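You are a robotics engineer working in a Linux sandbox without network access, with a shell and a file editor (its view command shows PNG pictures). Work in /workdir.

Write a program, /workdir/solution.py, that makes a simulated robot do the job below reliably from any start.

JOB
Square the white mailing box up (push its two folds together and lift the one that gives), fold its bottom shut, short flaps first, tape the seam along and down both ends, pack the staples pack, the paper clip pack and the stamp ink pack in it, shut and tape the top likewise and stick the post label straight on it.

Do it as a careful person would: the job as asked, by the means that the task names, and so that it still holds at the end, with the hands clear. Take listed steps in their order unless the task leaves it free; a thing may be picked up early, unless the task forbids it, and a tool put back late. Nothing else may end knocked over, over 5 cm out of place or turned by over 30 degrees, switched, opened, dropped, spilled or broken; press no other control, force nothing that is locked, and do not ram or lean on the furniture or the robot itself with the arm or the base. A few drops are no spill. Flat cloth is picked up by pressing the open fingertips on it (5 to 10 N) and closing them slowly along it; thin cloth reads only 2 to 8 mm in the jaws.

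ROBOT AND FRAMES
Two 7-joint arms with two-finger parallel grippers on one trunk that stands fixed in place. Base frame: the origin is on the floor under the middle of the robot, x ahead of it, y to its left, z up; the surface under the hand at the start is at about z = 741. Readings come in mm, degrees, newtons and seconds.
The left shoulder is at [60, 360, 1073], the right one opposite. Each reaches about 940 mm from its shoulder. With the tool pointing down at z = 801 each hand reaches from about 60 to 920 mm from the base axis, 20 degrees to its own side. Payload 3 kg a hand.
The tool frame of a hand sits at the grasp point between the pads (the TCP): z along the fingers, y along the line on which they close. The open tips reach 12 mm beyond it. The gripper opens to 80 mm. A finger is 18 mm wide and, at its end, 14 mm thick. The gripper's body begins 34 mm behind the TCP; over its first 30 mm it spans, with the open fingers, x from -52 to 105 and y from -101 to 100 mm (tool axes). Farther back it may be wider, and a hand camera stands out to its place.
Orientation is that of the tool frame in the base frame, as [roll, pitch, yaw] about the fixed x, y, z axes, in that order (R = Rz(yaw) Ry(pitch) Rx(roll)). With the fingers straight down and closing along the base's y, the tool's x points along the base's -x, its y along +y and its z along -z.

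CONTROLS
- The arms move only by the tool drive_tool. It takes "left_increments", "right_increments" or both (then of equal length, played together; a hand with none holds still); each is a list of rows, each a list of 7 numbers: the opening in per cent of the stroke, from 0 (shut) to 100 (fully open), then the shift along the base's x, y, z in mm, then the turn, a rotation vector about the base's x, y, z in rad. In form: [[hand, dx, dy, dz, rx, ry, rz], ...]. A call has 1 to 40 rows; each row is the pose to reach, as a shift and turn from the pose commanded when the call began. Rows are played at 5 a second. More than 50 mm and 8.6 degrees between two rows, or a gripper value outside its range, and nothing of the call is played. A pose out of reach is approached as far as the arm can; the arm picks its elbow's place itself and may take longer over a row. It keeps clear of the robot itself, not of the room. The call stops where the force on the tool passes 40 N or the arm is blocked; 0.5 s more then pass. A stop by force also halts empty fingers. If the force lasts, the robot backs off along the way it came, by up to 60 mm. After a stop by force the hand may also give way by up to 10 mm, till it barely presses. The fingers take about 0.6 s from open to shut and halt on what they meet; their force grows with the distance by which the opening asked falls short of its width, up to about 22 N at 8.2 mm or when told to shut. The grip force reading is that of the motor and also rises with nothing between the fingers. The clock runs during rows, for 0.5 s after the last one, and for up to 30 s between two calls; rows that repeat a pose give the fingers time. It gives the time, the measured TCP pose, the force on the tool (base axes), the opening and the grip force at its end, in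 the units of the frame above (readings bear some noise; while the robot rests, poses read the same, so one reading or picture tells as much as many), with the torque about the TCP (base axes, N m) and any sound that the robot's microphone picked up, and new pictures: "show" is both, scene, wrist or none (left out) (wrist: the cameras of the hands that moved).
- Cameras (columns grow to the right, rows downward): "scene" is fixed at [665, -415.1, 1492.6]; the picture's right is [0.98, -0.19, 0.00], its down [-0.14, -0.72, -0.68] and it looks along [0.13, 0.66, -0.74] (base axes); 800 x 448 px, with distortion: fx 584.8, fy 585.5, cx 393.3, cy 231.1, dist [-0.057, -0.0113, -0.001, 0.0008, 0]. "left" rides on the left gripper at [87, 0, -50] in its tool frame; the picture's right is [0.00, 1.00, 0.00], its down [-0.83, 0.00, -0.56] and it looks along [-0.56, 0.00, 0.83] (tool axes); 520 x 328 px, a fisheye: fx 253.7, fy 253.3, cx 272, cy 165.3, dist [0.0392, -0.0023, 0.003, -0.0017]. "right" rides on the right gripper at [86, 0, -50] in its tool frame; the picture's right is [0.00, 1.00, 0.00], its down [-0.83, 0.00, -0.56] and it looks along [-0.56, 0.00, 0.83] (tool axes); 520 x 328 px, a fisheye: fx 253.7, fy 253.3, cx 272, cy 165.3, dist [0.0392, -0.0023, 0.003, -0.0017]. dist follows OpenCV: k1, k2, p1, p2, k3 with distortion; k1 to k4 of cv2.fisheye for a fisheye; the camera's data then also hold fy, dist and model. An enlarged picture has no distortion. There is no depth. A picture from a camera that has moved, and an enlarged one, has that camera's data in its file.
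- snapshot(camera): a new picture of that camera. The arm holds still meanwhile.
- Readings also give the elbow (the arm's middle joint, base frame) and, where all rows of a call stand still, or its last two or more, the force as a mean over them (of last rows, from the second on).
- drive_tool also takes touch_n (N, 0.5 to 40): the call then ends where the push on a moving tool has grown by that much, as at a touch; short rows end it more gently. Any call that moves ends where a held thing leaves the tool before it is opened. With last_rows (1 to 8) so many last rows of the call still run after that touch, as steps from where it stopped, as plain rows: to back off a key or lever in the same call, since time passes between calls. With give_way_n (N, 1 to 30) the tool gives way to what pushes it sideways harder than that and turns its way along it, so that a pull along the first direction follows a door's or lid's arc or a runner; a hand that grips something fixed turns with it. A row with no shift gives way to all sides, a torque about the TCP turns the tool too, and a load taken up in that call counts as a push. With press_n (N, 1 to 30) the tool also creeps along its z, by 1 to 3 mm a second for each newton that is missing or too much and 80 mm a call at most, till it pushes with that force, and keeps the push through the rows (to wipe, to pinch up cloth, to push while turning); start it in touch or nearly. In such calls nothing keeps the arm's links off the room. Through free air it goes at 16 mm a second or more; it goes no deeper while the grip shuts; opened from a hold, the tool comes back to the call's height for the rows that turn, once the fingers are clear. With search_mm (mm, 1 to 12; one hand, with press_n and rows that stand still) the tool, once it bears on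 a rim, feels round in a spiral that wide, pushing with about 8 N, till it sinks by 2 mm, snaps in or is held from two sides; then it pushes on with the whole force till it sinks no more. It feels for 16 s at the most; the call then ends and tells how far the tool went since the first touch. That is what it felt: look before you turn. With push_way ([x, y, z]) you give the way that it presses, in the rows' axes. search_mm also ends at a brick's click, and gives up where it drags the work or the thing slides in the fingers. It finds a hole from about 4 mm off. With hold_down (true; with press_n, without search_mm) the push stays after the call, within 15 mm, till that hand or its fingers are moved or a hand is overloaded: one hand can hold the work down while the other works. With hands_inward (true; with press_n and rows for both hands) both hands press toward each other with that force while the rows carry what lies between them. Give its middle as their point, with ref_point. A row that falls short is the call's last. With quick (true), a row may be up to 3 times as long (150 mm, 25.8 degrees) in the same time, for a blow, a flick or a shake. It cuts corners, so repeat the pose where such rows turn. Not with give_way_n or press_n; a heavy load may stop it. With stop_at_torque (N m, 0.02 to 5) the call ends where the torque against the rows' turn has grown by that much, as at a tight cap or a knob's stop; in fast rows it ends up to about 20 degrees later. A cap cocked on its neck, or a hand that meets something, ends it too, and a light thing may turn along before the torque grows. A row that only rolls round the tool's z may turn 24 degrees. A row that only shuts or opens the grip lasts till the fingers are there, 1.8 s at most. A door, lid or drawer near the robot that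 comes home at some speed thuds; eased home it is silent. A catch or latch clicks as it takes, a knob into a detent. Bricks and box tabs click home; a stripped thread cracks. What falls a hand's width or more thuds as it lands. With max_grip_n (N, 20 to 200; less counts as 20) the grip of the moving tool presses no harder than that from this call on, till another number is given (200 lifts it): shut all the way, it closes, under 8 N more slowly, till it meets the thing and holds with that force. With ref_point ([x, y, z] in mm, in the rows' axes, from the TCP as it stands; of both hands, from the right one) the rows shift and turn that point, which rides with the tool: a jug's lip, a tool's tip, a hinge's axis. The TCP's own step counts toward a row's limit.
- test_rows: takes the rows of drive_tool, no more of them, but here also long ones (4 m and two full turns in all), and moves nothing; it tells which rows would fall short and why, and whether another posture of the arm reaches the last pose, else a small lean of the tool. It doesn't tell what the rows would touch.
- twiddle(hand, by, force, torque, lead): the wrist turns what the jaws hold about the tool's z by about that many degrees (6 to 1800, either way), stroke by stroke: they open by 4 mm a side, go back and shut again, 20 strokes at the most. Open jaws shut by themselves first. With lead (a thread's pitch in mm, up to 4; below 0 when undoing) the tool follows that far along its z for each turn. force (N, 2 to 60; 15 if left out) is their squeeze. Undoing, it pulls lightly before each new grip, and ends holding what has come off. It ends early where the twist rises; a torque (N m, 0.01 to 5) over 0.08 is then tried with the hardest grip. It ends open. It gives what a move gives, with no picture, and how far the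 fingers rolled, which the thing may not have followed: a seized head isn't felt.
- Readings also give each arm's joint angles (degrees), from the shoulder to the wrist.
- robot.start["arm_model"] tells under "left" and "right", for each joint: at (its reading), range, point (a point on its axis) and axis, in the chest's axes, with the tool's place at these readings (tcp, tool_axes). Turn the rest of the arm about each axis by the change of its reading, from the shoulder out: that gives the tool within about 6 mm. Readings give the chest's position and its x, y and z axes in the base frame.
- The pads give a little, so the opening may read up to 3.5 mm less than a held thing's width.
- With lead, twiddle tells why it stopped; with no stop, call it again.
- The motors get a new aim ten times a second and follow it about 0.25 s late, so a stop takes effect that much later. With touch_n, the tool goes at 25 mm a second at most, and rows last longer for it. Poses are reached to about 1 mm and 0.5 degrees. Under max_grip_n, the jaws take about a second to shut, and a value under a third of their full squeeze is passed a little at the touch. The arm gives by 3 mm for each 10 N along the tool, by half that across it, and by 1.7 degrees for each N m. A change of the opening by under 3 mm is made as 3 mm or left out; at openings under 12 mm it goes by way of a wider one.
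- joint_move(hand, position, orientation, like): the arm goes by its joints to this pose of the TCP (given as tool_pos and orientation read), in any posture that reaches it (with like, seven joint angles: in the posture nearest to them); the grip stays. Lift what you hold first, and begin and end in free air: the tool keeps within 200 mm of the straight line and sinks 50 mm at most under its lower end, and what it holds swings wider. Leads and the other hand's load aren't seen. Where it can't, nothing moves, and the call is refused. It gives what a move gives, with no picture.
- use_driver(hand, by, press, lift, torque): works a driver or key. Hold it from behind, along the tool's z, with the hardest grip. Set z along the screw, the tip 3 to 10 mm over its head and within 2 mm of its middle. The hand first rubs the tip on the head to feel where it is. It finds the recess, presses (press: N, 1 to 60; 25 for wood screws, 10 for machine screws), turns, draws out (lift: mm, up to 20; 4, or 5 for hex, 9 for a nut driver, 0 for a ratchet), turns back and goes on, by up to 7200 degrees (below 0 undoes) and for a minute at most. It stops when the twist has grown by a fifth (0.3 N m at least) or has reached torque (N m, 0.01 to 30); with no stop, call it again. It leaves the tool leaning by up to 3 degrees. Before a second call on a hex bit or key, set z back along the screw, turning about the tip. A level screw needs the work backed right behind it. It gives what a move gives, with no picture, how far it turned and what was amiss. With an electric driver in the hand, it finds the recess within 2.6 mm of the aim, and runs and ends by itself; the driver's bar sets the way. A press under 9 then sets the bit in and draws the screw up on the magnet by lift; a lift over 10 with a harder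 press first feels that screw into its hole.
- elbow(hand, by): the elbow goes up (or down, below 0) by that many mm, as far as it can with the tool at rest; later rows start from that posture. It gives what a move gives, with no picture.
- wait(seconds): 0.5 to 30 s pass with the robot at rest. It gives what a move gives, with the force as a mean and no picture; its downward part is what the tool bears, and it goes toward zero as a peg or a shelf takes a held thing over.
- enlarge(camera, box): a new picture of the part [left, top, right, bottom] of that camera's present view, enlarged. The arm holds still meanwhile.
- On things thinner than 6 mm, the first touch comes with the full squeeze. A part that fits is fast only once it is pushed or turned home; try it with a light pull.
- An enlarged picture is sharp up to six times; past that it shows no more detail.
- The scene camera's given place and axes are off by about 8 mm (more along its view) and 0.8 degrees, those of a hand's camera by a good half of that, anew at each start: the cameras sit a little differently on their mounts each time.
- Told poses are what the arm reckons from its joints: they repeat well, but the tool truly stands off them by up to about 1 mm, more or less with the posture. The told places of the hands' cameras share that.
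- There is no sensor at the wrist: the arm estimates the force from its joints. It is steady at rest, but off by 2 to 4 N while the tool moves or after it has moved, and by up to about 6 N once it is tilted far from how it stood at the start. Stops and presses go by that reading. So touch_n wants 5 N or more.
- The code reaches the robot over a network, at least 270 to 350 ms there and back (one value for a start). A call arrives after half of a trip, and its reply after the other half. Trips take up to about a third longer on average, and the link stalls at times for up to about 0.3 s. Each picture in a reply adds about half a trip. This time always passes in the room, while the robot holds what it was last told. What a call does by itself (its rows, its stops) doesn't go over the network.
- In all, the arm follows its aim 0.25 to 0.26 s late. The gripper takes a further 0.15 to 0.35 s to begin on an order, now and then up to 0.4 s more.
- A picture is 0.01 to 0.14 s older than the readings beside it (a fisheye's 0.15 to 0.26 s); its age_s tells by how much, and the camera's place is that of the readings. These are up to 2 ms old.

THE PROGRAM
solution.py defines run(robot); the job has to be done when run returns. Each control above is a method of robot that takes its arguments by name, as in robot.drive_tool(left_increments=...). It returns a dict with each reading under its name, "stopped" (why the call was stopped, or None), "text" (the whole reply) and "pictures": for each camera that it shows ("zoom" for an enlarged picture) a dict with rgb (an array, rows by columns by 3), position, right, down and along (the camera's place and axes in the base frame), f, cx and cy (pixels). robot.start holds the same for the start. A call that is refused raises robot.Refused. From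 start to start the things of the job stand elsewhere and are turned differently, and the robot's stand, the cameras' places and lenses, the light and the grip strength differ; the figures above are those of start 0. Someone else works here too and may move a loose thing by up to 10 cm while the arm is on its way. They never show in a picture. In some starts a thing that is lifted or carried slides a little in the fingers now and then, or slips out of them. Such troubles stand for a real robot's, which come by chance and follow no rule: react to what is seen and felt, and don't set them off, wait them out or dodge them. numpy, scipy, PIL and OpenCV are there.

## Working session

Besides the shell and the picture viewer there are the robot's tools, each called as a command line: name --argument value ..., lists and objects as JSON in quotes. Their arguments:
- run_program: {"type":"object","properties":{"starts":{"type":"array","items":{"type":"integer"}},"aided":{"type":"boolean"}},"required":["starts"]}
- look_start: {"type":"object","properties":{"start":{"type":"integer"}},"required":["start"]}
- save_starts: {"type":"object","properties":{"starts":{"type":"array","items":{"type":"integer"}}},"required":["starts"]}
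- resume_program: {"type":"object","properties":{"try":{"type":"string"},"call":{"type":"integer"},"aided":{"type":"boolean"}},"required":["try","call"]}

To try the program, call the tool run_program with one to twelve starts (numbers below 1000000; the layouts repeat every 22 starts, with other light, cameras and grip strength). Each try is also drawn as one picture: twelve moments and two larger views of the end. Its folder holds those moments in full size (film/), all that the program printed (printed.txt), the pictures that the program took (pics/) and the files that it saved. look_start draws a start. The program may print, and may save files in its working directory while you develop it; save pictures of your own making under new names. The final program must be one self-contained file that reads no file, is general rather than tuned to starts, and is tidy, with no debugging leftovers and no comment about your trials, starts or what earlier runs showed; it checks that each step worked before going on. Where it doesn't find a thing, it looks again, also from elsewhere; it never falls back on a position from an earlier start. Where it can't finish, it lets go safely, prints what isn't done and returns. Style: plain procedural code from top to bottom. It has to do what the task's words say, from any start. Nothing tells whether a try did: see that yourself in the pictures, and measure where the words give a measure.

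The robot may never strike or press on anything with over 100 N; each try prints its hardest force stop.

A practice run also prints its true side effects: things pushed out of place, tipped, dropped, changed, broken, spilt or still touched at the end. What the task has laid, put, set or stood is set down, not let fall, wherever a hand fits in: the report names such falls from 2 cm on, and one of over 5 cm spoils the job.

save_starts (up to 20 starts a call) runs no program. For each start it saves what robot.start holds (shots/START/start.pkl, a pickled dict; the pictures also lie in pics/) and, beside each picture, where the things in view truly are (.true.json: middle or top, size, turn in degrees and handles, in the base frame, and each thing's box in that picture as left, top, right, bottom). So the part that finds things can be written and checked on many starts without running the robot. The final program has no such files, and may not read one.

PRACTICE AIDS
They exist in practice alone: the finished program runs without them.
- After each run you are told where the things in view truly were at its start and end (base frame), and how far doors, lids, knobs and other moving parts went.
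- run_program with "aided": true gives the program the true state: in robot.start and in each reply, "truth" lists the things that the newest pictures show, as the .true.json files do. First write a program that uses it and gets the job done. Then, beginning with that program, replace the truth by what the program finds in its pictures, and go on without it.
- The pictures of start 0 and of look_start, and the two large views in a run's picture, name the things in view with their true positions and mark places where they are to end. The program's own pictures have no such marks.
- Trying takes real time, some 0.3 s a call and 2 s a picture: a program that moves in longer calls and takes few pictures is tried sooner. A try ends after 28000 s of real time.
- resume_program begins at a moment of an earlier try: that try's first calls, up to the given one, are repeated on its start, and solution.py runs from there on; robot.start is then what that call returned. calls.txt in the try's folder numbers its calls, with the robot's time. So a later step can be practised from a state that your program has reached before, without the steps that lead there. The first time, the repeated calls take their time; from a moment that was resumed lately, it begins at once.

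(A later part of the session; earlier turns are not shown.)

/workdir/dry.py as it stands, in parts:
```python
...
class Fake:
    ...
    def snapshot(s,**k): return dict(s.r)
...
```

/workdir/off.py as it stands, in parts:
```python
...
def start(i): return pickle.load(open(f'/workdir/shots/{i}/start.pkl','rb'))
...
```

```bash
cd /workdir && cat p/3ways.py; sed -n 1,135p p/7job.py
```

```text
def finger(hand, point, lean, spot, camera):
    """A hand that leans out to its own side, with a spot of its own at a point (ahead, outward, up)."""
    out = SIDE[hand] * Y
    T = tool(0 * Z, -out * sin(lean) - Z * cos(lean), camera[0] * X + camera[1] * (out * cos(lean) - Z * sin(lean)))
    return shifted(T, np.multiply(point, [1, SIDE[hand], 1]) - at(T, spot))


def sliding_ways(aside, goal):
    """Both hands' fingertips drag the flat box aside and on to the goal; the origin lies under the wall that stays on the table."""
    stages = [(np.eye(4), up) for up in (80, 25, 0)] + [(between(aside, goal, t), 0) for t in np.linspace(0, 1, 6)] + [(goal, 80)]
    return {hand: [F @ finger(hand, (-70, out, up), 18, TIP, (0, -1)) for F, up in stages] for hand, out in zip(HANDS, (85, 140))}


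def opening_ways():
    """Push the folds together and raise the right one, with the fingertips level with its crease: lower down they lock it."""
    def near(push, lean=0, up=1):
        return finger("left", (0, HALF_L - push + 18 * cos(lean), up), lean, TIP, (0, 1))

    def far(angle, push, up=1.3):
        return finger("right", (0, HALF_L + 150 * cos(angle) - push, up + 150 * sin(angle) - angle / 40), 0, TIP, (0, -1))

    stages = ((2, -10, 0), (2, 14.5, 0), (6, 14.5, 0), (12, 11, 0), (20, 7, 0), (30, 5, 0), (40, 4, 0), (50, 3, 6), (60, 2, 14),
              (72, 1, 24), (60, 1, 14), (50, 0, 6), (40, 0, 0), (30, -1, 0), (22, -4, 0), (20, -15, 0))
    return {"left": [near(-10, 0, 80)] + [near(push, lean) for angle, push, lean in stages] + [near(-15, 0, 120)],
            "right": [far(2, -10, 80)] + [far(angle, push) for angle, push, lean in stages] + [far(20, -25, 100)]}


def corner(angle, out, up, lean=20):
    """The right jaws, 40 mm open, astride the upper fold of the lying tube whose side wall stands at that angle."""
    point = (0, HALF_L + 150 * cos(angle) + out - 37.6, 150 * sin(angle) + 6 + up)
    return finger("right", point, lean, (0, 20, 12), (-1, 0))


def squaring_ways(start):
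    """Raise the side wall from its angle to upright against the left hand, then lean it over to its stop."""
    def near(push, lean, up=1):
        return finger("left", (0, HALF_L - push + 18 * cos(lean), up), lean, TIP, (0, 1))

    lean = np.clip(0.8 * start - 34, 0, 27)
    stages = [(start, 15, -4, lean, -6), (start, 0, -3, lean, 1)] + [k for k in (
        (30, -3, 1, 0, 2), (40, -4, 2, 0, 2), (50, -4, 2, 6, 2), (60, -3, 1, 14, 2), (70, -2, -2, 22, 2), (78, -2, -5, 27, 2),
        (84, -1, -7, 27, -6), (90, 0, -7.5, 27, -14)) if k[0] > start + 2]
    over = ((100, 1, -7.5, 18), (110, 2, -6.5, 10), (120, 3, -5, 3), (130, 3, -3, 0), (138, 3, -3, 0),
            (130, 3, -1, 0), (120, 3, 0, 0), (110, 3, 1, 0), (100, 3, 3, 0), (95, 3, 45, 0))
    return {"left": [near(-6, lean, 70)] + [near(k[4], k[3]) for k in stages] + [near(-50, 27, 50), near(-190, 15, 210)],
            "right": [corner(start, 15, 60)] + [corner(*k[:3]) for k in stages] + [corner(*k) for k in over]}


def rolling_ways(half, before, after, first, shift=np.eye(4), turn=90):
    """Clamp the box between both hands and tip it away by the turn; the clamp's height goes from before to after."""
    def clamp(hand, t, out, up):
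        T = turned(finger(hand, (0, half + out, 0), 75, TIP, (0, -1)), Y, first + t * turn, 0 * Z)
        return between(np.eye(4), shift, t) @ shifted(T, (before * cos(t * turn) + after * sin(t * turn) + up) * Z)

    stages = [(0, 50, 30), (0, 20, 0), (0, -5, 0)] + [(t, -5, 6) for t in np.linspace(0, 1, 16)] + [(1, -5, 0), (1, 20, 0), (1, 50, 40)]
    return {hand: [clamp(hand, *k) for k in stages] for hand in HANDS}


def short_flap_ways(rim, angle):
    """Each hand's inner finger folds a short flap in and on, down into the box, to that angle."""
    points = ((-45, 100), (-25, 48), (0, 42), (15, 28), (24, 10), (26, -5), (26, -18), (20, -28), (35 * sin(angle), 35 * cos(angle)),
              (24, -24), (28, -5), (26, 20), (5, 90))
    return {hand: [finger(hand, (0, HALF_L + 1.5 - d, rim - 3.5 + h), 15, (0, -40 * SIDE[hand], 12), (-1, 0)) for d, h in points]
            for hand in HANDS}


def long_flap_ways(rim, start):
    """Push both long flaps from outside, from their angle down to shut, and let them rise again."""
    def push(hand, angle, r, off):
        point = (0, HALF_W + 1.5 - r * sin(angle) + off * cos(angle), rim + r * cos(angle) + off * sin(angle))
        return finger(hand, point, max(62, 12 - angle), (-9 if angle > -20 else 9, 0, 12), (0, -1))

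    start = min(start, 20)
    stages = [(start, 50, 14)] + [(a, 50 - max(a, 0) / 9, 1.5 - max(a, 0) / 30) for a in range(-60, 91, 15) if a > start]
    stages += [(70, 42, 1.5), (50, 45, 1.5), (20, 50, 10), (20, 70, 50)]
    return {hand: [shifted(push(hand, *stages[0]), 50 * SIDE[hand] * Y)] + [push(hand, *k) for k in stages] for hand in HANDS}


def spreading_ways(rim, angle):
    """Pull both long flaps outward from inside, to that angle, and let them rise again."""
    def pull(hand, a, r, off):
        return finger(hand, (0, HALF_W + 1.5 + r * sin(a) - off * cos(a), rim + r * cos(a) + off * sin(a)), 20 - a / 22, TIP, (0, 1))

    out = [(a, 48, 0) for a in np.linspace(15, angle, 7)]
    return {hand: [pull(hand, *k) for k in [(0, 105, 20), (0, 48, 20)] + out + out[-2:0:-1] + [(10, 105, 0)]] for hand in HANDS}


def flap_holds(rim, side, angle):
    """For both turns of the hand: the jaws come over the free edge of the flap on that side and bring it upright."""
    half, hinge = (HALF_L, rim - 3.5) if side % 2 else (HALF_W, rim)
    wall, slope = frame(R=rot(Z, 90 * side + 180)), 0.85 * angle
    return [[wall @ finger("left", (0, half + 1.5 - r * sin(a), hinge + r * cos(a)), -a, 0 * Z, (camera, 0))
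             for a, r in ((slope, 110), (slope, 60), (slope * 2 / 3, 60), (slope / 3, 60), (0, 60))] for camera in (-1, 1)]


def holding_way(top):
    """The left hand on the shut flaps: first astride the seam, then at the left edge."""
    points = ((-50, 0, 85), (-50, 0, 50), (-50, 0, -12), (-50, 0, 30), (-75, 130, 45))
    astride = [tool(np.add(p, (top + 13.4) * Z), rot(Y, -10) @ -Z, -X) for p in points]
    return astride + [finger("left", (0, y, top + h), 42, TIP, (0, 1)) for y, h in ((150, 50), (70, 20), (70, -8))]


def raising_way():
    """The gun's poses from lying to hanging. Its head stays on the table at first, or its weight would turn it in the jaws."""
    stages = [(a, 0) for a in range(0, 61, 10)] + [(60, 20), (60, 100)]
    return [frame((175 * (cos(a) - 1), 0, 8 * sin(a) + 28 * (cos(a) - 1) + up), rot(Y, a)) for a, up in stages]


def swinging_way(F, camera, lean=0, roll=0, steepest=60):
    """The hand comes to the end of the lying gun's handle and goes up with it, while the gun turns between the pads."""
    ahead = unit(F[:3, 0] * (1, 1, 0))
    upright = tool(at(F, (-278, 33, 0)), -Z, camera * np.cross(F[:3, 1], Z))
    grasp = tool(upright[:3, 3], F[2, 1] * F[:3, 1] - Z, upright[:3, 0]) @ frame(R=rot(Y, lean) @ rot(X, roll))
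    return [grasp @ frame(-90 * Z)] + [shifted(between(grasp, upright, a / steepest), (290 - 290 * cos(a) + 29 * sin(a)) * ahead
                                               + (290 * sin(a) + 29 * cos(a) - 29) * Z) for a in range(0, steepest + 1, 12)]


def gun_at(x, z, tilt):
    """The hanging gun with its roller in the seam's plane."""
    u = X * sin(tilt) - Z * cos(tilt)
    return frame((x, 0, z), np.column_stack([u, np.cross(-Y, u), -Y]))


def taping_way(top):
    """The gun's poses: to the far end, up it and onto the seam, on and down the near end, into the cut, and away."""
    end = HALF_L + 3
    onto = [(end + 24, 90, 5), (end + 28, 15, 5), (end + 28, -42, 5), (end + 7, -42, 5)]
    first = [(end + 4.5, -33, 4), (end + 4.5, -14, 3), (end + 6, -6, 2), (end + 7, 5, 0), (end + 4.5, 11, 0), (end - 7, 12.5, 0),
             (end - 20, 7, 0), (45, 7, -4)]
    second = [(-40, 7, 6), (10 - end, 7.5, 8)]
    second += [(-end - r * cos(a), r * sin(a), t) for a, r, t in ((90, 8, 14), (67, 10, 30), (45, 13, 48), (22, 15, 64), (0, 16, 75))]
    second += [(-end - 15, -12, 75), (-end - 9, -15, 75), (-end - 8, -41, 75), (-end - 5, -41, 78), (-end - 7, -41, 60), (-end - 6, -41, 45)]
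    cut = [(-end - 6, -41, t) for t in (39, 35, 31)]
    away = [(-end - 35, -41, 40), (-end - 35, 40, 20)]
    return [[gun_at(x, top + z, tilt) for x, z, tilt in leg] for leg in (onto, first, second, cut, away)]


def pack_hold(name, more=0):
    """The left hand on a pack, from the middle of its foot; it may lean more than it will in the box."""
    (end, z, inset, lean), (length, breadth, height) = STOWAGE[name], S["size"][name]
    return tool((inset - np.sign(inset) * length / 2, 0, height - 4), rot(Y, -lean - more) @ -Z, X)


def stowing_way(name, more=0):
    """A pack's poses on its way down into the box, till its lowest edge stands."""
    (end, z, inset, lean), (length, breadth, height) = STOWAGE[name], S["size"][name]
    T = frame((end + np.sign(inset) * length / 2 - height / 2 * sin(more), 0, z + length / 2 * abs(sin(more))), rot(Y, more))
    return [shifted(T, up * Z) for up in (195 - z, 108 - z, 12, 0)]


def tipping_way(half, height, turn):
    """The shut fingers push a standing thing over its far edge, along x."""
    arc = [half * X + rot(Y, a) @ (-2 * half, 0, height) for a in (0, 15, 30, 42)]
    points = [arc[0] + (-12, 0, 70), arc[0] - 12 * X, *arc, arc[-1] + (-30, 0, 70)]
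    return [tool(p + (-9 - 5 * abs(sin(turn)), 0, 12), -Z, rot(Z, turn) @ X) for p in points]


def label_pinch(x, z, slope, ahead=0):
    """The right jaws, one above the other, pointing along x and down; the point lies so far ahead of their tips."""
    T = tool(0 * Z, rot(Y, slope) @ X, -Y)
    return shifted(T, (x, 0, z) - at(T, (0, 0, 12 + ahead)))


def peeling_way():
    """The open jaws' lower finger goes under the label's free end and bends it up along its arc."""
    pinch = label_pinch(0, 0, 55, -14) @ frame(-40 * Y)
    under = shifted(pinch, -12 * Z)
    return [under @ frame((0, -16, -85)), under @ frame(-28 * Z), under] + [shifted(pinch, 33 * (X - rot(Y, a) @ X)) for a in (0, 16, 32)]


def labelling_ways(top):
    """The right hand lays the label from its far end back, the left one pins that end down."""
    spot = frame((0, LABEL_SIDE, top))
    lay = [spot @ label_pinch(49 - 66 * cos(a), 66 * sin(a), 50, 16.5) for a in range(60, -1, -10)]
    pin = spot @ frame((33, 18, 0), rot(Z, -20)) @ finger("left", (0, 0, 0), 35, (9, -32, 12), (0, 1))
    return {"left": [shifted(pin, d) for d in ((0, 60, 45), 15 * Z, -7 * Z)], "right": [shifted(lay[0], 50 * Z)] + lay}


def smoothing_way(top):
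    """The shut left fingers press the label on, from end to end."""
    points = [(33, 40)] + [(x, h) for x in (33, 0, -33) for h in (12, -4, 12)] + [(-33, 60)]
    return [finger("left", (x, LABEL_SIDE + 8, top + h), 20, TIP, (0, 1)) for x, h in points]


def view(hand, point, azimuth, far, slope, other_idle=True):
    """Bring a hand's camera to look at a point from that far and about that steeply, if the arm reaches there."""
    sight, poses = unit((-.56, 0, .83)), []
    for roll, less in product((0, -35, 35, -70, 70), (0, 6, 12)):
        R = rot(Z, azimuth) @ rot(Y, slope - less - 56) @ tool(0 * Z, -Z, -X)[:3, :3] @ rot(sight, roll)
        poses.append(frame(point - R @ (far * sight + (87, 0, -50)), R))
    room = postures(hand, [np.eye(4)], poses, solids(), 16)[1].max(1)
    room = np.minimum(room, hand_clearance([np.eye(4)], 80, poses, solids()) / 3)
    best = poses[np.argmax(np.minimum(room, 8))]
    if reaches(hand, [best]):
        grip(hand, 80)
        travel(hand, [best], other_idle)


def nearest_first(hands, point):
    return sorted(hands, key=lambda hand: np.linalg.norm(S["aim"][hand][:2, 3] - point[:2]))


def look_at(name, hands=HANDS):
    """Find a thing with the free hands' cameras; failing that, look from elsewhere and all over the table."""
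    hands = [hand for hand in hands if hand not in S["held"]]
    for swing, farther in ((0, 0), (20, 80), (-10, 0), (35, 40)):
        before, middle = S["at"][name], middle_of(name)
        for i, hand in enumerate(nearest_first(hands, middle)):
            if name == "box":
                view(hand, middle, heading(middle) + (swing - 62) * SIDE[hand], 400 + farther, 52, i == 0)
            else:
                view(hand, middle, heading(middle - 360 * SIDE[hand] * Y) + swing * SIDE[hand], 300 + farther, 56)
        pics = pictures(hands)
        if not locate(name, pics):
            locate(name, pics + (look_over_table(0) if swing < 0 and not S["held"] else pictures(["scene"])), all_over(name))
        elif gap(before, S["at"][name])[0] < 50:
            return pics
    raise Trouble("the %s was not found as it should be" % name)


def look_for_fallen(hand, name):
    """Find a thing that has left the jaws, from three sides or more."""
    pics = []
    for swing, far in ((-20, 400), (25, 400), (0, 300), (45, 330), (-40, 330), (10, 460)):
        middle = middle_of(name)
        with suppress(Trouble):
            view(hand, middle, heading(middle - 360 * SIDE[hand] * Y) + swing * SIDE[hand], far, 60)
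            pics += pictures([hand])
            match, F = search_fallen(name, pics[-3:]) if len(pics) > 1 else (0, None)
            fallen(name, pics[-3:], match, F)  # DEV
            if match > ENOUGH / 2:
                put(name, F)
            if match > ENOUGH and len(pics) > 2:
                return F
    put(name, shifted(S["at"][name], (at(S["at"]["table"], (200, -700, 30)) - middle_of(name)) / 3))
    raise Trouble("the %s was not found again" % name)


def expect(F=None, **form):
    """See that the box has become so, at a new place if one is given; if not, it is taken to be as it was."""
    place, old = S["at"]["box"], dict(S["form"])
    reform(F, **form)
    try:
        pics = look_at("box")
    except Trouble:
        reform(place, **old)
        raise
    if F is not None:
        S["homes"]["box"] = S["at"]["box"]
    return pics


def approach(name, ways, openings, base=lambda F: F, keep_off=()):
    """Bring the hands to the beginning of their ways at a thing, and see that it is still there; gives the ways."""
    confirmed = False
    for attempt in range(4):
        before = S["at"][name]
        for i, hand in enumerate(nearest_first(ways, before[:3, 3])):
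            grip(hand, openings[hand] if isinstance(openings, dict) else openings)
            travel(hand, placed(base(before), ways)[hand], i == 0, [(base(before) @ T, half) for T, half in keep_off])
        if still_there(name, list(ways)) or confirmed:
            return placed(base(S["at"][name]), ways)
        look_at(name, HANDS if name == "box" else list(ways))
        confirmed = gap(before, S["at"][name])[0] < 5
        check(name != "box" or close(before, S["at"][name], 20, 5), "the box has been moved")
        for hand in set(HANDS) - set(ways) - set(S["held"]):
            park(hand)
    raise Trouble("the %s does not stay in its place" % name)


def look_over_table(swing):
    """Pictures of both ends of the table and of its middle."""
    pics = []
    for hand, x, y in (("left", 250, -520), ("left", 280, -280), ("right", 250, -680), ("right", 180, -980))[not swing::1 + (not swing)]:
        point = at(S["at"]["table"], (x, y, 30))
        view(hand, point, heading(point - 360 * SIDE[hand] * Y) + swing * SIDE[hand], 350, 56)
        pics += pictures([hand])
    return pics + pictures(["scene"])


def find_all(names, pics, enough=ENOUGH):
    """Search the table for things, in these pictures and then in others; gives the names of those not found."""
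    for swing in (20, -10, None):
        names = [name for name in names if not locate(name, pics, all_over(name), enough)]
        if not names or swing is None:
            return names
        pics = look_over_table(swing)


def feel_table():
    """The table's height, felt at a free spot."""
    down, table = tool(12 * Z, -Z, -X), S["at"]["table"]
    spots = [table @ frame((x, y, 0)) for x in (60, 100) for y in range(-420, -200, 30)]
    clear = hand_clearance([down], 30, spots, solids("table", "room"))
    T = spots[np.argmax(np.minimum(clear, 45))] @ down
    grip("left", 30)
    travel("left", [shifted(T, 130 * Z), T], True)
    go("left", shifted(T, 25 * Z), step=20)
    height = touch_down("left", 50)[2, 3] - 12.3
    go("left", shifted(T, 130 * Z))
    return height


def survey():
    """Find the table and the flat box, set the cameras right on the box, then find the other things."""
    S.update(at={}, solids={}, form=dict(stance="lying", shear=2, upper=[0, 0, 0, 0], lower=0, taped=False))
    S["mount"] = {camera: np.zeros(6) for camera in (*HANDS, "scene")}
    for attempt in range(3):
        first = pictures(S["mount"])
        S["white"] = {pic["name"]: guess_white(pic) for pic in first}
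        if find_table(first, TABLE_HEIGHT):
            break
        move({hand: [shifted(S["aim"][hand], (-30, 0, 50))] for hand in HANDS})
    check("table" in S["at"], "the table was not found")
    locate("leaflet", first, all_over("leaflet"))
    check(not find_all(["box"], first, 0.6 * ENOUGH), "the flat box was not found")
    for hand, side in SIDE.items():
```

```bash
cd /workdir && cat > solution.py <<'E'
def run(robot):
    print(robot.start["text"][:1500])
    for t in robot.start.get("truth") or []:
        if "gun" in str(t.get("name", t)): print(t)
E
```

```text
(no output)
```

resume_program --try "096_start158" --call 675

```text
start 158: the program ran to its end; ended at 1467 s after 0 calls; force stops 0; side effects: ct label is still touched; ct box back top is still touched; picture: runs/097_start158/film.png
truly, at the start (base frame, mm): white mailing box middle [742.0, 20.0, 733.0], turned -90.0 degrees; staples pack middle [799.0, 300.0, 756.0], turned -86.0 degrees; white mailing box inside top [698.0, 21.0, 809.0], turned -90.0 degrees; paper clip pack middle [889.0, 299.0, 754.0], turned -96.0 degrees; stamp ink pack middle [844.0, 204.0, 757.0], turned -2.0 degrees; post label middle [826.0, -346.0, 806.0], turned -90.0 degrees; white mailing box right bottom flap middle [656.0, -164.0, 735.0], turned to -0.0 degrees (shut 90.0, open 0.0); white mailing box back bottom flap middle [652.0, -129.0, 742.0], turned to 0.0 degrees (shut 90.0, open 0.0); white mailing box right wall middle [741.0, -165.0, 735.0], turned to 2.0 degrees (shut 90.0, open 0.0); white mailing box back wall middle [741.0, -130.0, 742.0], turned to 178.0 degrees (shut 90.0, open 0.0); red tape gun middle [664.0, -434.0, 760.0], turned -90.0 degrees; white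 mailing box left bottom flap middle [657.0, 56.0, 739.0], turned to 0.0 degrees (shut 90.0, open 0.0); white mailing box right top flap middle [826.0, -166.0, 735.0], turned to -0.0 degrees (shut 90.0, open 0.0); white mailing box front bottom flap middle [653.0, 21.0, 733.0], turned to 0.0 degrees (shut 90.0, open 0.0); white mailing box back top flap middle [830.0, -131.0, 742.0], turned to 0.0 degrees (shut 90.0, open 0.0); label feeder middle [859.0, -346.0, 768.0], turned -90.0 degrees
truly, at the end (base frame, mm): white mailing box middle [652.0, -107.0, 783.0], turned 168.0 degrees; staples pack middle [668.0, -10.0, 752.0], turned 78.0 degrees; white mailing box inside top [667.0, -32.0, 739.0], turned 168.0 degrees; paper clip pack middle [654.0, -74.0, 751.0], turned 169.0 degrees; stamp ink pack middle [664.0, -22.0, 787.0], turned -100.0 degrees; post label middle [667.0, 11.0, 839.0], turned -102.0 degrees; white mailing box left top flap middle [736.0, -47.0, 830.0], turned to 90.7 degrees (shut 90.0, open 0.0); white mailing box back top flap middle [669.0, 7.0, 834.0], turned to 90.4 degrees (shut 90.0, open 0.0); white mailing box left wall middle [774.0, -54.0, 783.0], turned to 87.5 degrees (shut 90.0, open 0.0); white mailing box back wall middle [677.0, 45.0, 783.0], turned to 92.5 degrees (shut 90.0, open 0.0); white mailing box front top flap middle [660.0, -70.0, 834.0], turned to 90.3 degrees (shut 90.0, open 0.0); white mailing box right top flap middle [592.0, -15.0, 827.0], turned to 94.3 degrees (shut 90.0, open 0.0); white mailing box left bottom flap middle [736.0, -48.0, 736.0], turned to 89.7 degrees (shut 90.0, open 0.0); white mailing box back bottom flap middle [669.0, 7.0, 733.0], turned to 90.0 degrees (shut 90.0, open 0.0); white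 mailing box front bottom flap middle [660.0, -70.0, 733.0], turned to 90.0 degrees (shut 90.0, open 0.0); white mailing box right wall middle [555.0, -8.0, 783.0], turned to 87.5 degrees (shut 90.0, open 0.0)
truly, parts that move: white mailing box right bottom flap turns from 90 (shut) to 0 (open) degrees: -0 at the start, -0.1 to 152.2 on the way, 89.7 at the end; white mailing box back bottom flap turns from 90 (shut) to 0 (open) degrees: 0 at the start, 0 to 90.4 on the way, 90 at the end; white mailing box right wall turns from 90 (shut) to 0 (open) degrees: 2 at the start, 2 to 135 on the way, 87.5 at the end; white mailing box back wall turns from 90 (shut) to 0 (open) degrees: 178 at the start, 45 to 178 on the way, 92.5 at the end; white mailing box left bottom flap turns from 90 (shut) to 0 (open) degrees: 0 at the start, 0 to 151 on the way, 89.7 at the end; white mailing box right top flap turns from 90 (shut) to 0 (open) degrees: -0 at the start, -0 to 155.5 on the way, 94.3 at the end; white mailing box front bottom flap turns from 90 (shut) to 0 (open) degrees: 0 at the start, 0 to 90.4 on the way, 90 at the end; white mailing box back top flap turns from 90 (shut) to 0 (open) degrees: 0 at the start, -106.3 to 90.4 on the way, 90.4 at the end
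clock: 1466.6
left_tool_pos: [734.2, 2.8, 851.8]
left_orientation: [-179.5, 35.1, 58.7]
left_wrist_force: [-0.8, 1.0, 16.7]
left_ft_torque: [0.19, 0.38, 0.14]
left_gripper_width: 50.2
left_finger_force: 0.7
left_joint angles: [2.3, 66.9, 33.8, 56.8, 3.6, 69.1, -103.5]
left_elbow: [375.0, 300.9, 1133.8]
right_tool_pos: [614.3, 20.4, 939.8]
right_orientation: [-140.0, -0.1, -101.6]
right_wrist_force: [-1.2, -0.2, 0.0]
right_ft_torque: [0.29, -0.06, 0.12]
right_gripper_width: 10.2
right_finger_force: 0.0
right_joint angles: [23.1, 24.7, 15.9, 111.6, -71.0, 37.2, 14.4]
right_elbow: [239.1, -259.1, 1327.2]
right hand out of reach, approached as far as the arm can: row 2 (row 2: the arm would meet the other arm; short by 4.0 mm and 0.0 degrees)
right joints allow a turn about the tool's z of: [100.0, 0.0]
chest position: [-0.4, 0.0, 1072.9]
chest axes: [[1.0, 0.0, 0.0004], [0.0, 1.0, 0.0], [-0.0004, 0.0, 1.0]]
```

```bash
cd /workdir && cat > solution.py <<'E'
def run(robot):
    print(robot.start["text"][:1100])
    for cam in ("scene",):
        r = robot.snapshot(camera=cam)
        for t in r.get("truth") or []:
            print({k: v for k, v in t.items() if k != "box"} if "gun" in str(t) or "sheet" in str(t) or "leaf" in str(t) else t.get("name"))
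E
cat p/4shape.py; sed -n 135,240p p/7job.py
```

```text
STANCES = {"lying": frame((0, 0, HALF_W + 3), np.column_stack([Y, Z, X])), "standing": frame((0, 0, STANDING - HALF_H)),
           "on end": frame((0, 0, HALF_L + 3), rot(Y, -90)), "upright": frame((0, 0, UPRIGHT - HALF_H))}
GUN_HOLD = tool((-175, 33, 0), -Z, -X)            # the gun's frame: at the roller, x from the handle, y toward the roll


def box_blocks(stance, shear, upper, lower, taped):
    """Walls, flaps and tape; the flaps' angles, inward from open, go round the box from a long one on."""
    lean = 2 * HALF_W * np.array([-cos(shear), sin(shear), 0])
    A, B = np.outer((-HALF_L, HALF_L), X) - (HALF_W * Y if stance == "lying" else lean / 2)
    corners, blocks = [A, B, B + lean, A + lean, A], []
    pose = STANCES[stance] @ frame(R=rot(Z, (shear - 90) * (stance == "on end")))
    for i in range(4):
        wall = pose @ frame((corners[i] + corners[i + 1]) / 2, rot(Z, heading(corners[i + 1] - corners[i])))
        half, hinge = (HALF_W, HALF_H - 3.5) if i % 2 else (HALF_L, HALF_H)
        blocks.append(block(wall, (-half, -3, -hinge), (half, 0, hinge)))
        for up, angle in ((1, -upper[i]), (-1, 180 + lower)):
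            blocks.append(block(wall @ frame((0, -1.5, up * hinge), rot(X, angle)), (3 - half, -1.5, 0), (half - 3, 1.5, FLAP)))
    return blocks + [block(pose, (-HALF_L - 3, -24, HALF_H + 1.5), (HALF_L + 3, 24, HALF_H + 2.3))] * taped


def shape(name, form=None):
    """A thing's blocks in its own frame."""
    if name == "box":
        return box_blocks(**form or S["form"])
    if name in PACKS:
        return [block(np.eye(4), np.multiply(S["size"][name], (-.5, -.5, 0)), np.multiply(S["size"][name], (.5, .5, 1)))]
    if name == "leaflet":
        return [block(frame(3.5 * Z, rot(Y, 30)), (0, -210, 0), (3, 210, 297))]
    corners = {"tape gun": [((-295, 22, -15), (-165, 44, 15)), ((-160, 6, -29), (-52, 114, 29)), ((-60, -12, -29), (12, 45, 29))],
               "label feeder": [((33, -59, -75), (140, 59, -2.5)), ((0, -30, -0.2), (100, 30, 0.2))],
               "label": [((-50, -30, 0), (50, 30, 0.4))],
               "board": [((-85, -95, 0), (85, 95, 8))],
               "table": [((0, -1200, -40), (800, 0, 0))],
               "room": [((-1500, -15, -800), (900, 400, 1500)), ((550, -1200, 0), (800, 0, 60)),
                        ((-150, -1800, -800), (900, -1305, 1500))]}
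    return [block(np.eye(4), *c) for c in corners[name]]


def put(name, F):
    """Take note of where a thing is."""
    S["at"][name] = F
    blocks = S["solids"][name] = [(F @ T, half) for T, half in shape(name)]
    if name == "box":
        S["solids"]["wings"] = [blocks.pop(3 * i + 1) for i in (2, 0) if S["form"]["upper"][i] < -30]


def middle_of(name):
    return at(S["at"][name], np.mean([T[:3, 3] for T, half in shape(name)], 0))


def reframe(name, turn):
    """Take note of a pack as standing on its lowest face, its longer side along x or turned from there."""
    R, size = S["at"][name][:3, :3], np.array(S["size"][name])
    up = np.argmax(np.abs(R[2]))
    long = np.argmax(size * (np.arange(3) != up))
    F = facing(tool(middle_of(name), R[:, up] * R[2, up], R[:, long])) @ frame(R=rot(Z, turn))
    S["size"][name] = np.abs(F[:3, :3].T @ R).round() @ size
    put(name, F @ frame(-size[up] / 2 * Z))


def reform(F=None, short=None, long=None, **form):
    """Take note of what has been done to the box."""
    S["form"].update(form)
    S["form"]["upper"] = [old if new is None else new for old, new in zip(S["form"]["upper"], (long, short) * 2)]
    put("box", S["at"]["box"] if F is None else F)


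def take(hand, name, hold):
    """Take note that a hand holds a thing; the hold is the tool's pose in the thing's frame."""
    S["solids"].pop(name, None)
    S["held"][hand] = name, hold


def leave(hand):
    """Take note that a hand's load is on the table under it."""
    name, hold = S["held"].pop(hand)
    T = measured(hand) @ inv(hold)
    put(name, frame((*T[:2, 3], S["at"][name][2, 3]), rot(Z, heading(T[:3, 1]) - 90)))


def release(hand, opening):
    leave(hand)
    grip(hand, opening)


def carried():
    return [(measured(hand) @ inv(hold) @ T, half) for hand, (name, hold) in S["held"].items() if name != "label" for T, half in shape(name)]
    for hand, side in SIDE.items():
        own_half = at(S["at"]["box"], (100 * side - 75) * Y)
        check(np.linalg.norm(own_half[:2] - (60, 360 * side)) < 940, "the box lies beyond the %s arm's reach" % hand)
    middle, pics = at(S["at"]["box"], -75 * Y), []
    for hand in HANDS[::-1]:
        park(HANDS[hand == "left"])
        for azimuth, far, slope in ((-85, 320, 68), (20, 330, 50), (-30, 270, 50)):
            view(hand, middle + 40 * SIDE[hand] * Y, heading(middle) + azimuth * SIDE[hand], far, slope)
            pics += pictures([hand])
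    pics += look_over_table(0)
    check(locate("box", pics[:6], enough=0.4 * ENOUGH) and calibrate(pics + first[-1:], 10), "the box does not lie still")
    find_table(first + pics, S["at"]["box"][2, 3])
    find_all(["leaflet", "board"], first + pics)
    missing = find_all(["tape gun", "label feeder"], pics[6:]) or find_all(PACKS, pics[6:])
    check(not missing, "not found: " + ", ".join(missing))
    up = feel_table() - S["at"]["table"][2, 3]
    for name, F in S["at"].items():
        put(name, shifted(F, up * Z))
    calibrate(pics + first[-1:], 0.1)
    find_table(first + pics, S["at"]["table"][2, 3])
    put("box", shifted(S["at"]["box"], (S["at"]["table"] - S["at"]["box"])[2, 3] * Z))
    surveyed(first + pics)  # DEV
    expect(S["at"]["box"])


def best_place(ways, turns, radius, near, depths=(80, 100, 120, 140), more=(), free=None, local=()):
    """The place on the table, facing away from the robot by about one of the turns, where the hands best do these ways."""
    table, things = S["at"]["table"], solids("box", "wings", "table")
    ahead = at(inv(table), (640, 0, 0))[1]
    spots = [at(table, (x, ahead + y, 0)) for x in depths for y in range(-150, 301, 30)]
    places = np.array([frame(p, rot(Z, heading(p) + turn)) for p in spots for turn in turns] + list(more))
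    for finer in range(3):
        clear = np.min([hand_clearance(way, opening, places, things) for hand, way, opening in ways], 0)
        clear = np.minimum(clear, [free(F) for F in places] if free else distance(places[:, :3, 3], things) - radius)
        depth = at(inv(table), places[:, :3, 3])[:, 0]
        worth = 2 * np.minimum(clear, 8) + 0.3 * np.minimum(clear, 25) + 0.1 * np.minimum(depth, 115)
        worth += [4 * (max(gap(F, near)) < 1) - gap(F, near)[0] / 100 for F in places]
        room = np.full(len(places), 25.0)
        likely = np.argsort(np.abs(places[:, 1, 3]) / 20 + places[:, 0, 3] / 20 - worth)[:90]
        for hand, way, opening in ways:
            rooms = postures(hand, way[::2] + way[-1:], places[likely], solids("box", "wings"), 14, local)[1]
            room[likely] = np.minimum(room[likely], rooms.max(1))
            total = worth + room + 3 * np.minimum(room - 10, 0)
            likely = likely[np.argsort(-total[likely], kind="stable")[:max(25, len(likely) * 3 // 4)]]
        best = places[likely[0]]
        log("place", at(inv(table), best[:3, 3]), heading(best[:3, 0]).round(), "room %.0f clear %.0f" % (room[likely[0]], clear[likely[0]]))  # DEV
        if room[likely[0]] > 10 and clear[likely[0]] > 5:
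            break
        places = np.array([shifted(F, table[:3, :3] @ (x, y, 0)) @ frame(R=rot(Z, turn)) for F in places[likely[:4]]
                           for x, y, turn in product((0, 10), (-14, -7, 0, 7, 14), (-4, 0, 4))])
    return best


def both(ways, opening, F=np.eye(4)):
    return [(hand, way, opening) for hand, way in placed(F, ways).items()]


def plan_slide(start):
    """A small step that frees the flat box from its neighbours, and a place beyond where both hands have room at its folds."""
    def low_edges(blocks):
        P = marked(outline(blocks, 6), blocks)[0]
        return P[P[:, 2] < start[2, 3] + 25]

    def margin(places, most):
        """The least room round the box at these places; the gun, which turns at the lightest touch, counts thrice."""
        flat = [block(np.eye(4), (-126, -261, -99), (126, 110, 99))]
        room = [distance(at_each(np.linalg.inv(places), P), flat).min() for P in (gun, others)]
        return min(room[0], room[1] + 8, most) + 2 * min(0, room[0] - 6)

    def effort(step):
        return sum(gap(step, np.eye(4))) / 20 + abs(at(step, handle) - handle)[0] / 5

    def on_way(step, F, most):
        return margin([between(start @ step, F, t) for t in np.linspace(0, 1, 12)], most)

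    def free(F):
        return margin([F], 25) + 3 * (max(on_way(step, F, 5) for step in steps) - 5)

    gun, others = low_edges(S["solids"]["tape gun"]), low_edges(solids("box", "wings", "table", "room", "tape gun"))
    handle = at(inv(start) @ S["at"]["tape gun"], (-290, 33, 0))
    lines = [[frame(y * Y, rot(Z, turn)) for y in range(-60, 61, 5)] for turn in (-6, -3, 0, 3, 6)]
    steps = [max(line, key=lambda step: margin([start @ step], most) - effort(step)) for line in lines for most in (7, 16)]
    work = both(squaring_ways(27), 40) + both(opening_ways(), 50) + both(rolling_ways(113, 95, 125.5, -45), 60)
    goal = best_place(work, (-20, -10, 0, 10), 0, start, (85, 105, 125, 150), [start], free)
    aside = max(steps, key=lambda step: on_way(step, goal, 12) - effort(step))  # DEV
    log("aside", aside[:2, 3], heading(aside[:3, 0]).round(), np.array([[distance(P, [block(F, (-126, -261, -99), (126, 110, 99))]).min() for F in [start] + [between(start @ aside, goal, t) for t in (0, .1, .2, .4, .6, .8, 1)]] for P in (gun, others)]).round().astype(int).tolist())  # DEV
    return max(steps, key=lambda step: on_way(step, goal, 12) - effort(step)), goal


def slide_flat_box():
    start = S["at"]["box"]
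    aside, goal = plan_slide(start)
    if max(gap(start, goal)) > 1:
        approach("box", sliding_ways(aside, inv(start) @ goal), 60)
        ways = placed(S["at"]["box"], sliding_ways(aside, inv(S["at"]["box"]) @ goal))
        move(part(ways, 1, 2))
        for hand, way in ways.items():
            up = touch_down(hand, 30)[2, 3] - way[2][2, 3] - 3
            ways[hand] = [shifted(T, up * Z) for T in way]
        move(part(ways, 2, -1), step=12, turn=3)
        move(part(ways, -1), step=15)
        expect(goal)
        check(close(goal, S["at"]["box"], 25, 8), "the box did not slide to its place")


def lift_fold():
```

resume_program --try "096_start163" --call 224 --aided true

```text
start 163: the program ran to its end; ended at 499 s after 1 calls; force stops 0; side effects: none; picture: runs/098_start163/film.png
truly, at the start (base frame, mm): white mailing box middle [712.0, 3.0, 736.0], turned -101.0 degrees; staples pack middle [779.0, 320.0, 759.0], turned -85.0 degrees; white mailing box inside top [669.0, 11.0, 812.0], turned -101.0 degrees; paper clip pack middle [869.0, 321.0, 757.0], turned -95.0 degrees; stamp ink pack middle [826.0, 226.0, 760.0], turned -1.0 degrees; post label middle [850.0, -333.0, 809.0], turned -92.0 degrees; white mailing box back bottom flap middle [597.0, -127.0, 745.0], turned to 0.0 degrees (shut 90.0, open 0.0); white mailing box back wall middle [684.0, -144.0, 745.0], turned to 178.0 degrees (shut 90.0, open 0.0); white mailing box back top flap middle [771.0, -161.0, 745.0], turned to 0.0 degrees (shut 90.0, open 0.0); white mailing box front bottom flap middle [625.0, 20.0, 736.0], turned to 0.0 degrees (shut 90.0, open 0.0); order board middle [825.0, 281.0, 738.0], turned -89.0 degrees; white mailing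 box left bottom flap middle [636.0, 54.0, 742.0], turned to 0.0 degrees (shut 90.0, open 0.0); red tape gun middle [636.0, -424.0, 763.0], turned -84.0 degrees; white mailing box left wall middle [719.0, 37.0, 742.0], turned to 2.0 degrees (shut 90.0, open 0.0); white mailing box front top flap middle [800.0, -14.0, 736.0], turned to 0.0 degrees (shut 90.0, open 0.0); white mailing box left top flap middle [803.0, 21.0, 742.0], turned to 0.0 degrees (shut 90.0, open 0.0)
truly, at the end (base frame, mm): white mailing box middle [627.0, -18.0, 860.0], turned 5.0 degrees; staples pack middle [779.0, 320.0, 759.0], turned -85.0 degrees; white mailing box inside top [621.0, 59.0, 905.0], turned 5.0 degrees; paper clip pack middle [869.0, 321.0, 757.0], turned -95.0 degrees; stamp ink pack middle [826.0, 226.0, 760.0], turned -1.0 degrees; post label middle [850.0, -333.0, 809.0], turned -92.0 degrees; white mailing box back bottom flap middle [623.0, 105.0, 934.0], turned to 53.3 degrees (shut 90.0, open 0.0); white mailing box left bottom flap middle [551.0, 51.0, 905.0], turned to 92.4 degrees (shut 90.0, open 0.0); white mailing box front bottom flap middle [625.0, 13.0, 934.0], turned to 53.3 degrees (shut 90.0, open 0.0); white mailing box back wall middle [620.0, 136.0, 860.0], turned to 92.5 degrees (shut 90.0, open 0.0); white mailing box right bottom flap middle [697.0, 67.0, 906.0], turned to 92.1 degrees (shut 90.0, open 0.0); white mailing box left wall middle [512.0, 50.0, 860.0], turned to 87.5 degrees (shut 90.0, open 0.0); white mailing box right wall middle [735.0, 69.0, 860.0], turned to 87.5 degrees (shut 90.0, open 0.0); white mailing box back top flap middle [620.0, 136.0, 771.0], turned to 0.3 degrees (shut 90.0, open 0.0); white mailing box left top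 flap middle [512.0, 50.0, 775.0], turned to 0.0 degrees (shut 90.0, open 0.0); white mailing box right top flap middle [735.0, 69.0, 775.0], turned to -0.0 degrees (shut 90.0, open 0.0)
truly, parts that move: white mailing box back bottom flap turns from 90 (shut) to 0 (open) degrees: 0 at the start, -0.2 to 90.4 on the way, 53.3 at the end; white mailing box back wall turns from 90 (shut) to 0 (open) degrees: 178 at the start, 45 to 178 on the way, 92.5 at the end; white mailing box back top flap turns from 90 (shut) to 0 (open) degrees: 0 at the start, -0.2 to 0.9 on the way, 0.3 at the end; white mailing box front bottom flap turns from 90 (shut) to 0 (open) degrees: 0 at the start, 0 to 90.4 on the way, 53.3 at the end; white mailing box left bottom flap turns from 90 (shut) to 0 (open) degrees: 0 at the start, 0 to 152.5 on the way, 92.4 at the end; white mailing box left wall turns from 90 (shut) to 0 (open) degrees: 2 at the start, 2 to 135 on the way, 87.5 at the end; white mailing box front top flap turns from 90 (shut) to 0 (open) degrees: 0 at the start, 0 to 0.6 on the way, 0.2 at the end; white mailing box left top flap turns from 90 (shut) to 0 (open) degrees: 0 at the start, 0 to 0 on the way, 0 at the end
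clock: 498.4
left_tool_pos: [539.1, 189.2, 1122.4]
left_orientation: [-180.0, 3.9, 123.4]
left_wrist_force: [-2.0, -1.2, -0.3]
left_ft_torque: [0.3, -0.27, 0.08]
left_gripper_width: 80.0
left_finger_force: 0.2
left_joint angles: [7.5, -10.6, 10.8, 123.5, 4.9, 64.0, -40.5]
left_elbow: [79.0, 341.9, 1399.1]
right_tool_pos: [805.0, -114.5, 1218.3]
right_orientation: [139.9, -73.0, 130.7]
right_wrist_force: [-0.2, -1.4, 1.6]
right_ft_torque: [0.09, -0.23, 0.42]
right_gripper_width: 0.0
right_finger_force: 26.0
right_joint angles: [-24.5, 49.4, 53.7, 63.0, 40.5, 66.9, 77.8]
right_elbow: [335.0, -412.1, 1242.1]
chest position: [0.3, 0.3, 1073.2]
chest axes: [[1.0, 0.0002, -0.0002], [-0.0002, 1.0, -0.0002], [0.0002, 0.0002, 1.0]]
heard: thud
stopped (right hand): the held thing left the tool; the commanded pose is now the measured one
white mailing box
staples pack
white mailing box inside
paper clip pack
stamp ink pack
post label
white mailing box back bottom flap
white mailing box left bottom flap
white mailing box front bottom flap
white mailing box back wall
white mailing box right bottom flap
white mailing box left wall
white mailing box back top flap
white mailing box left top flap
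white mailing box front top flap
```

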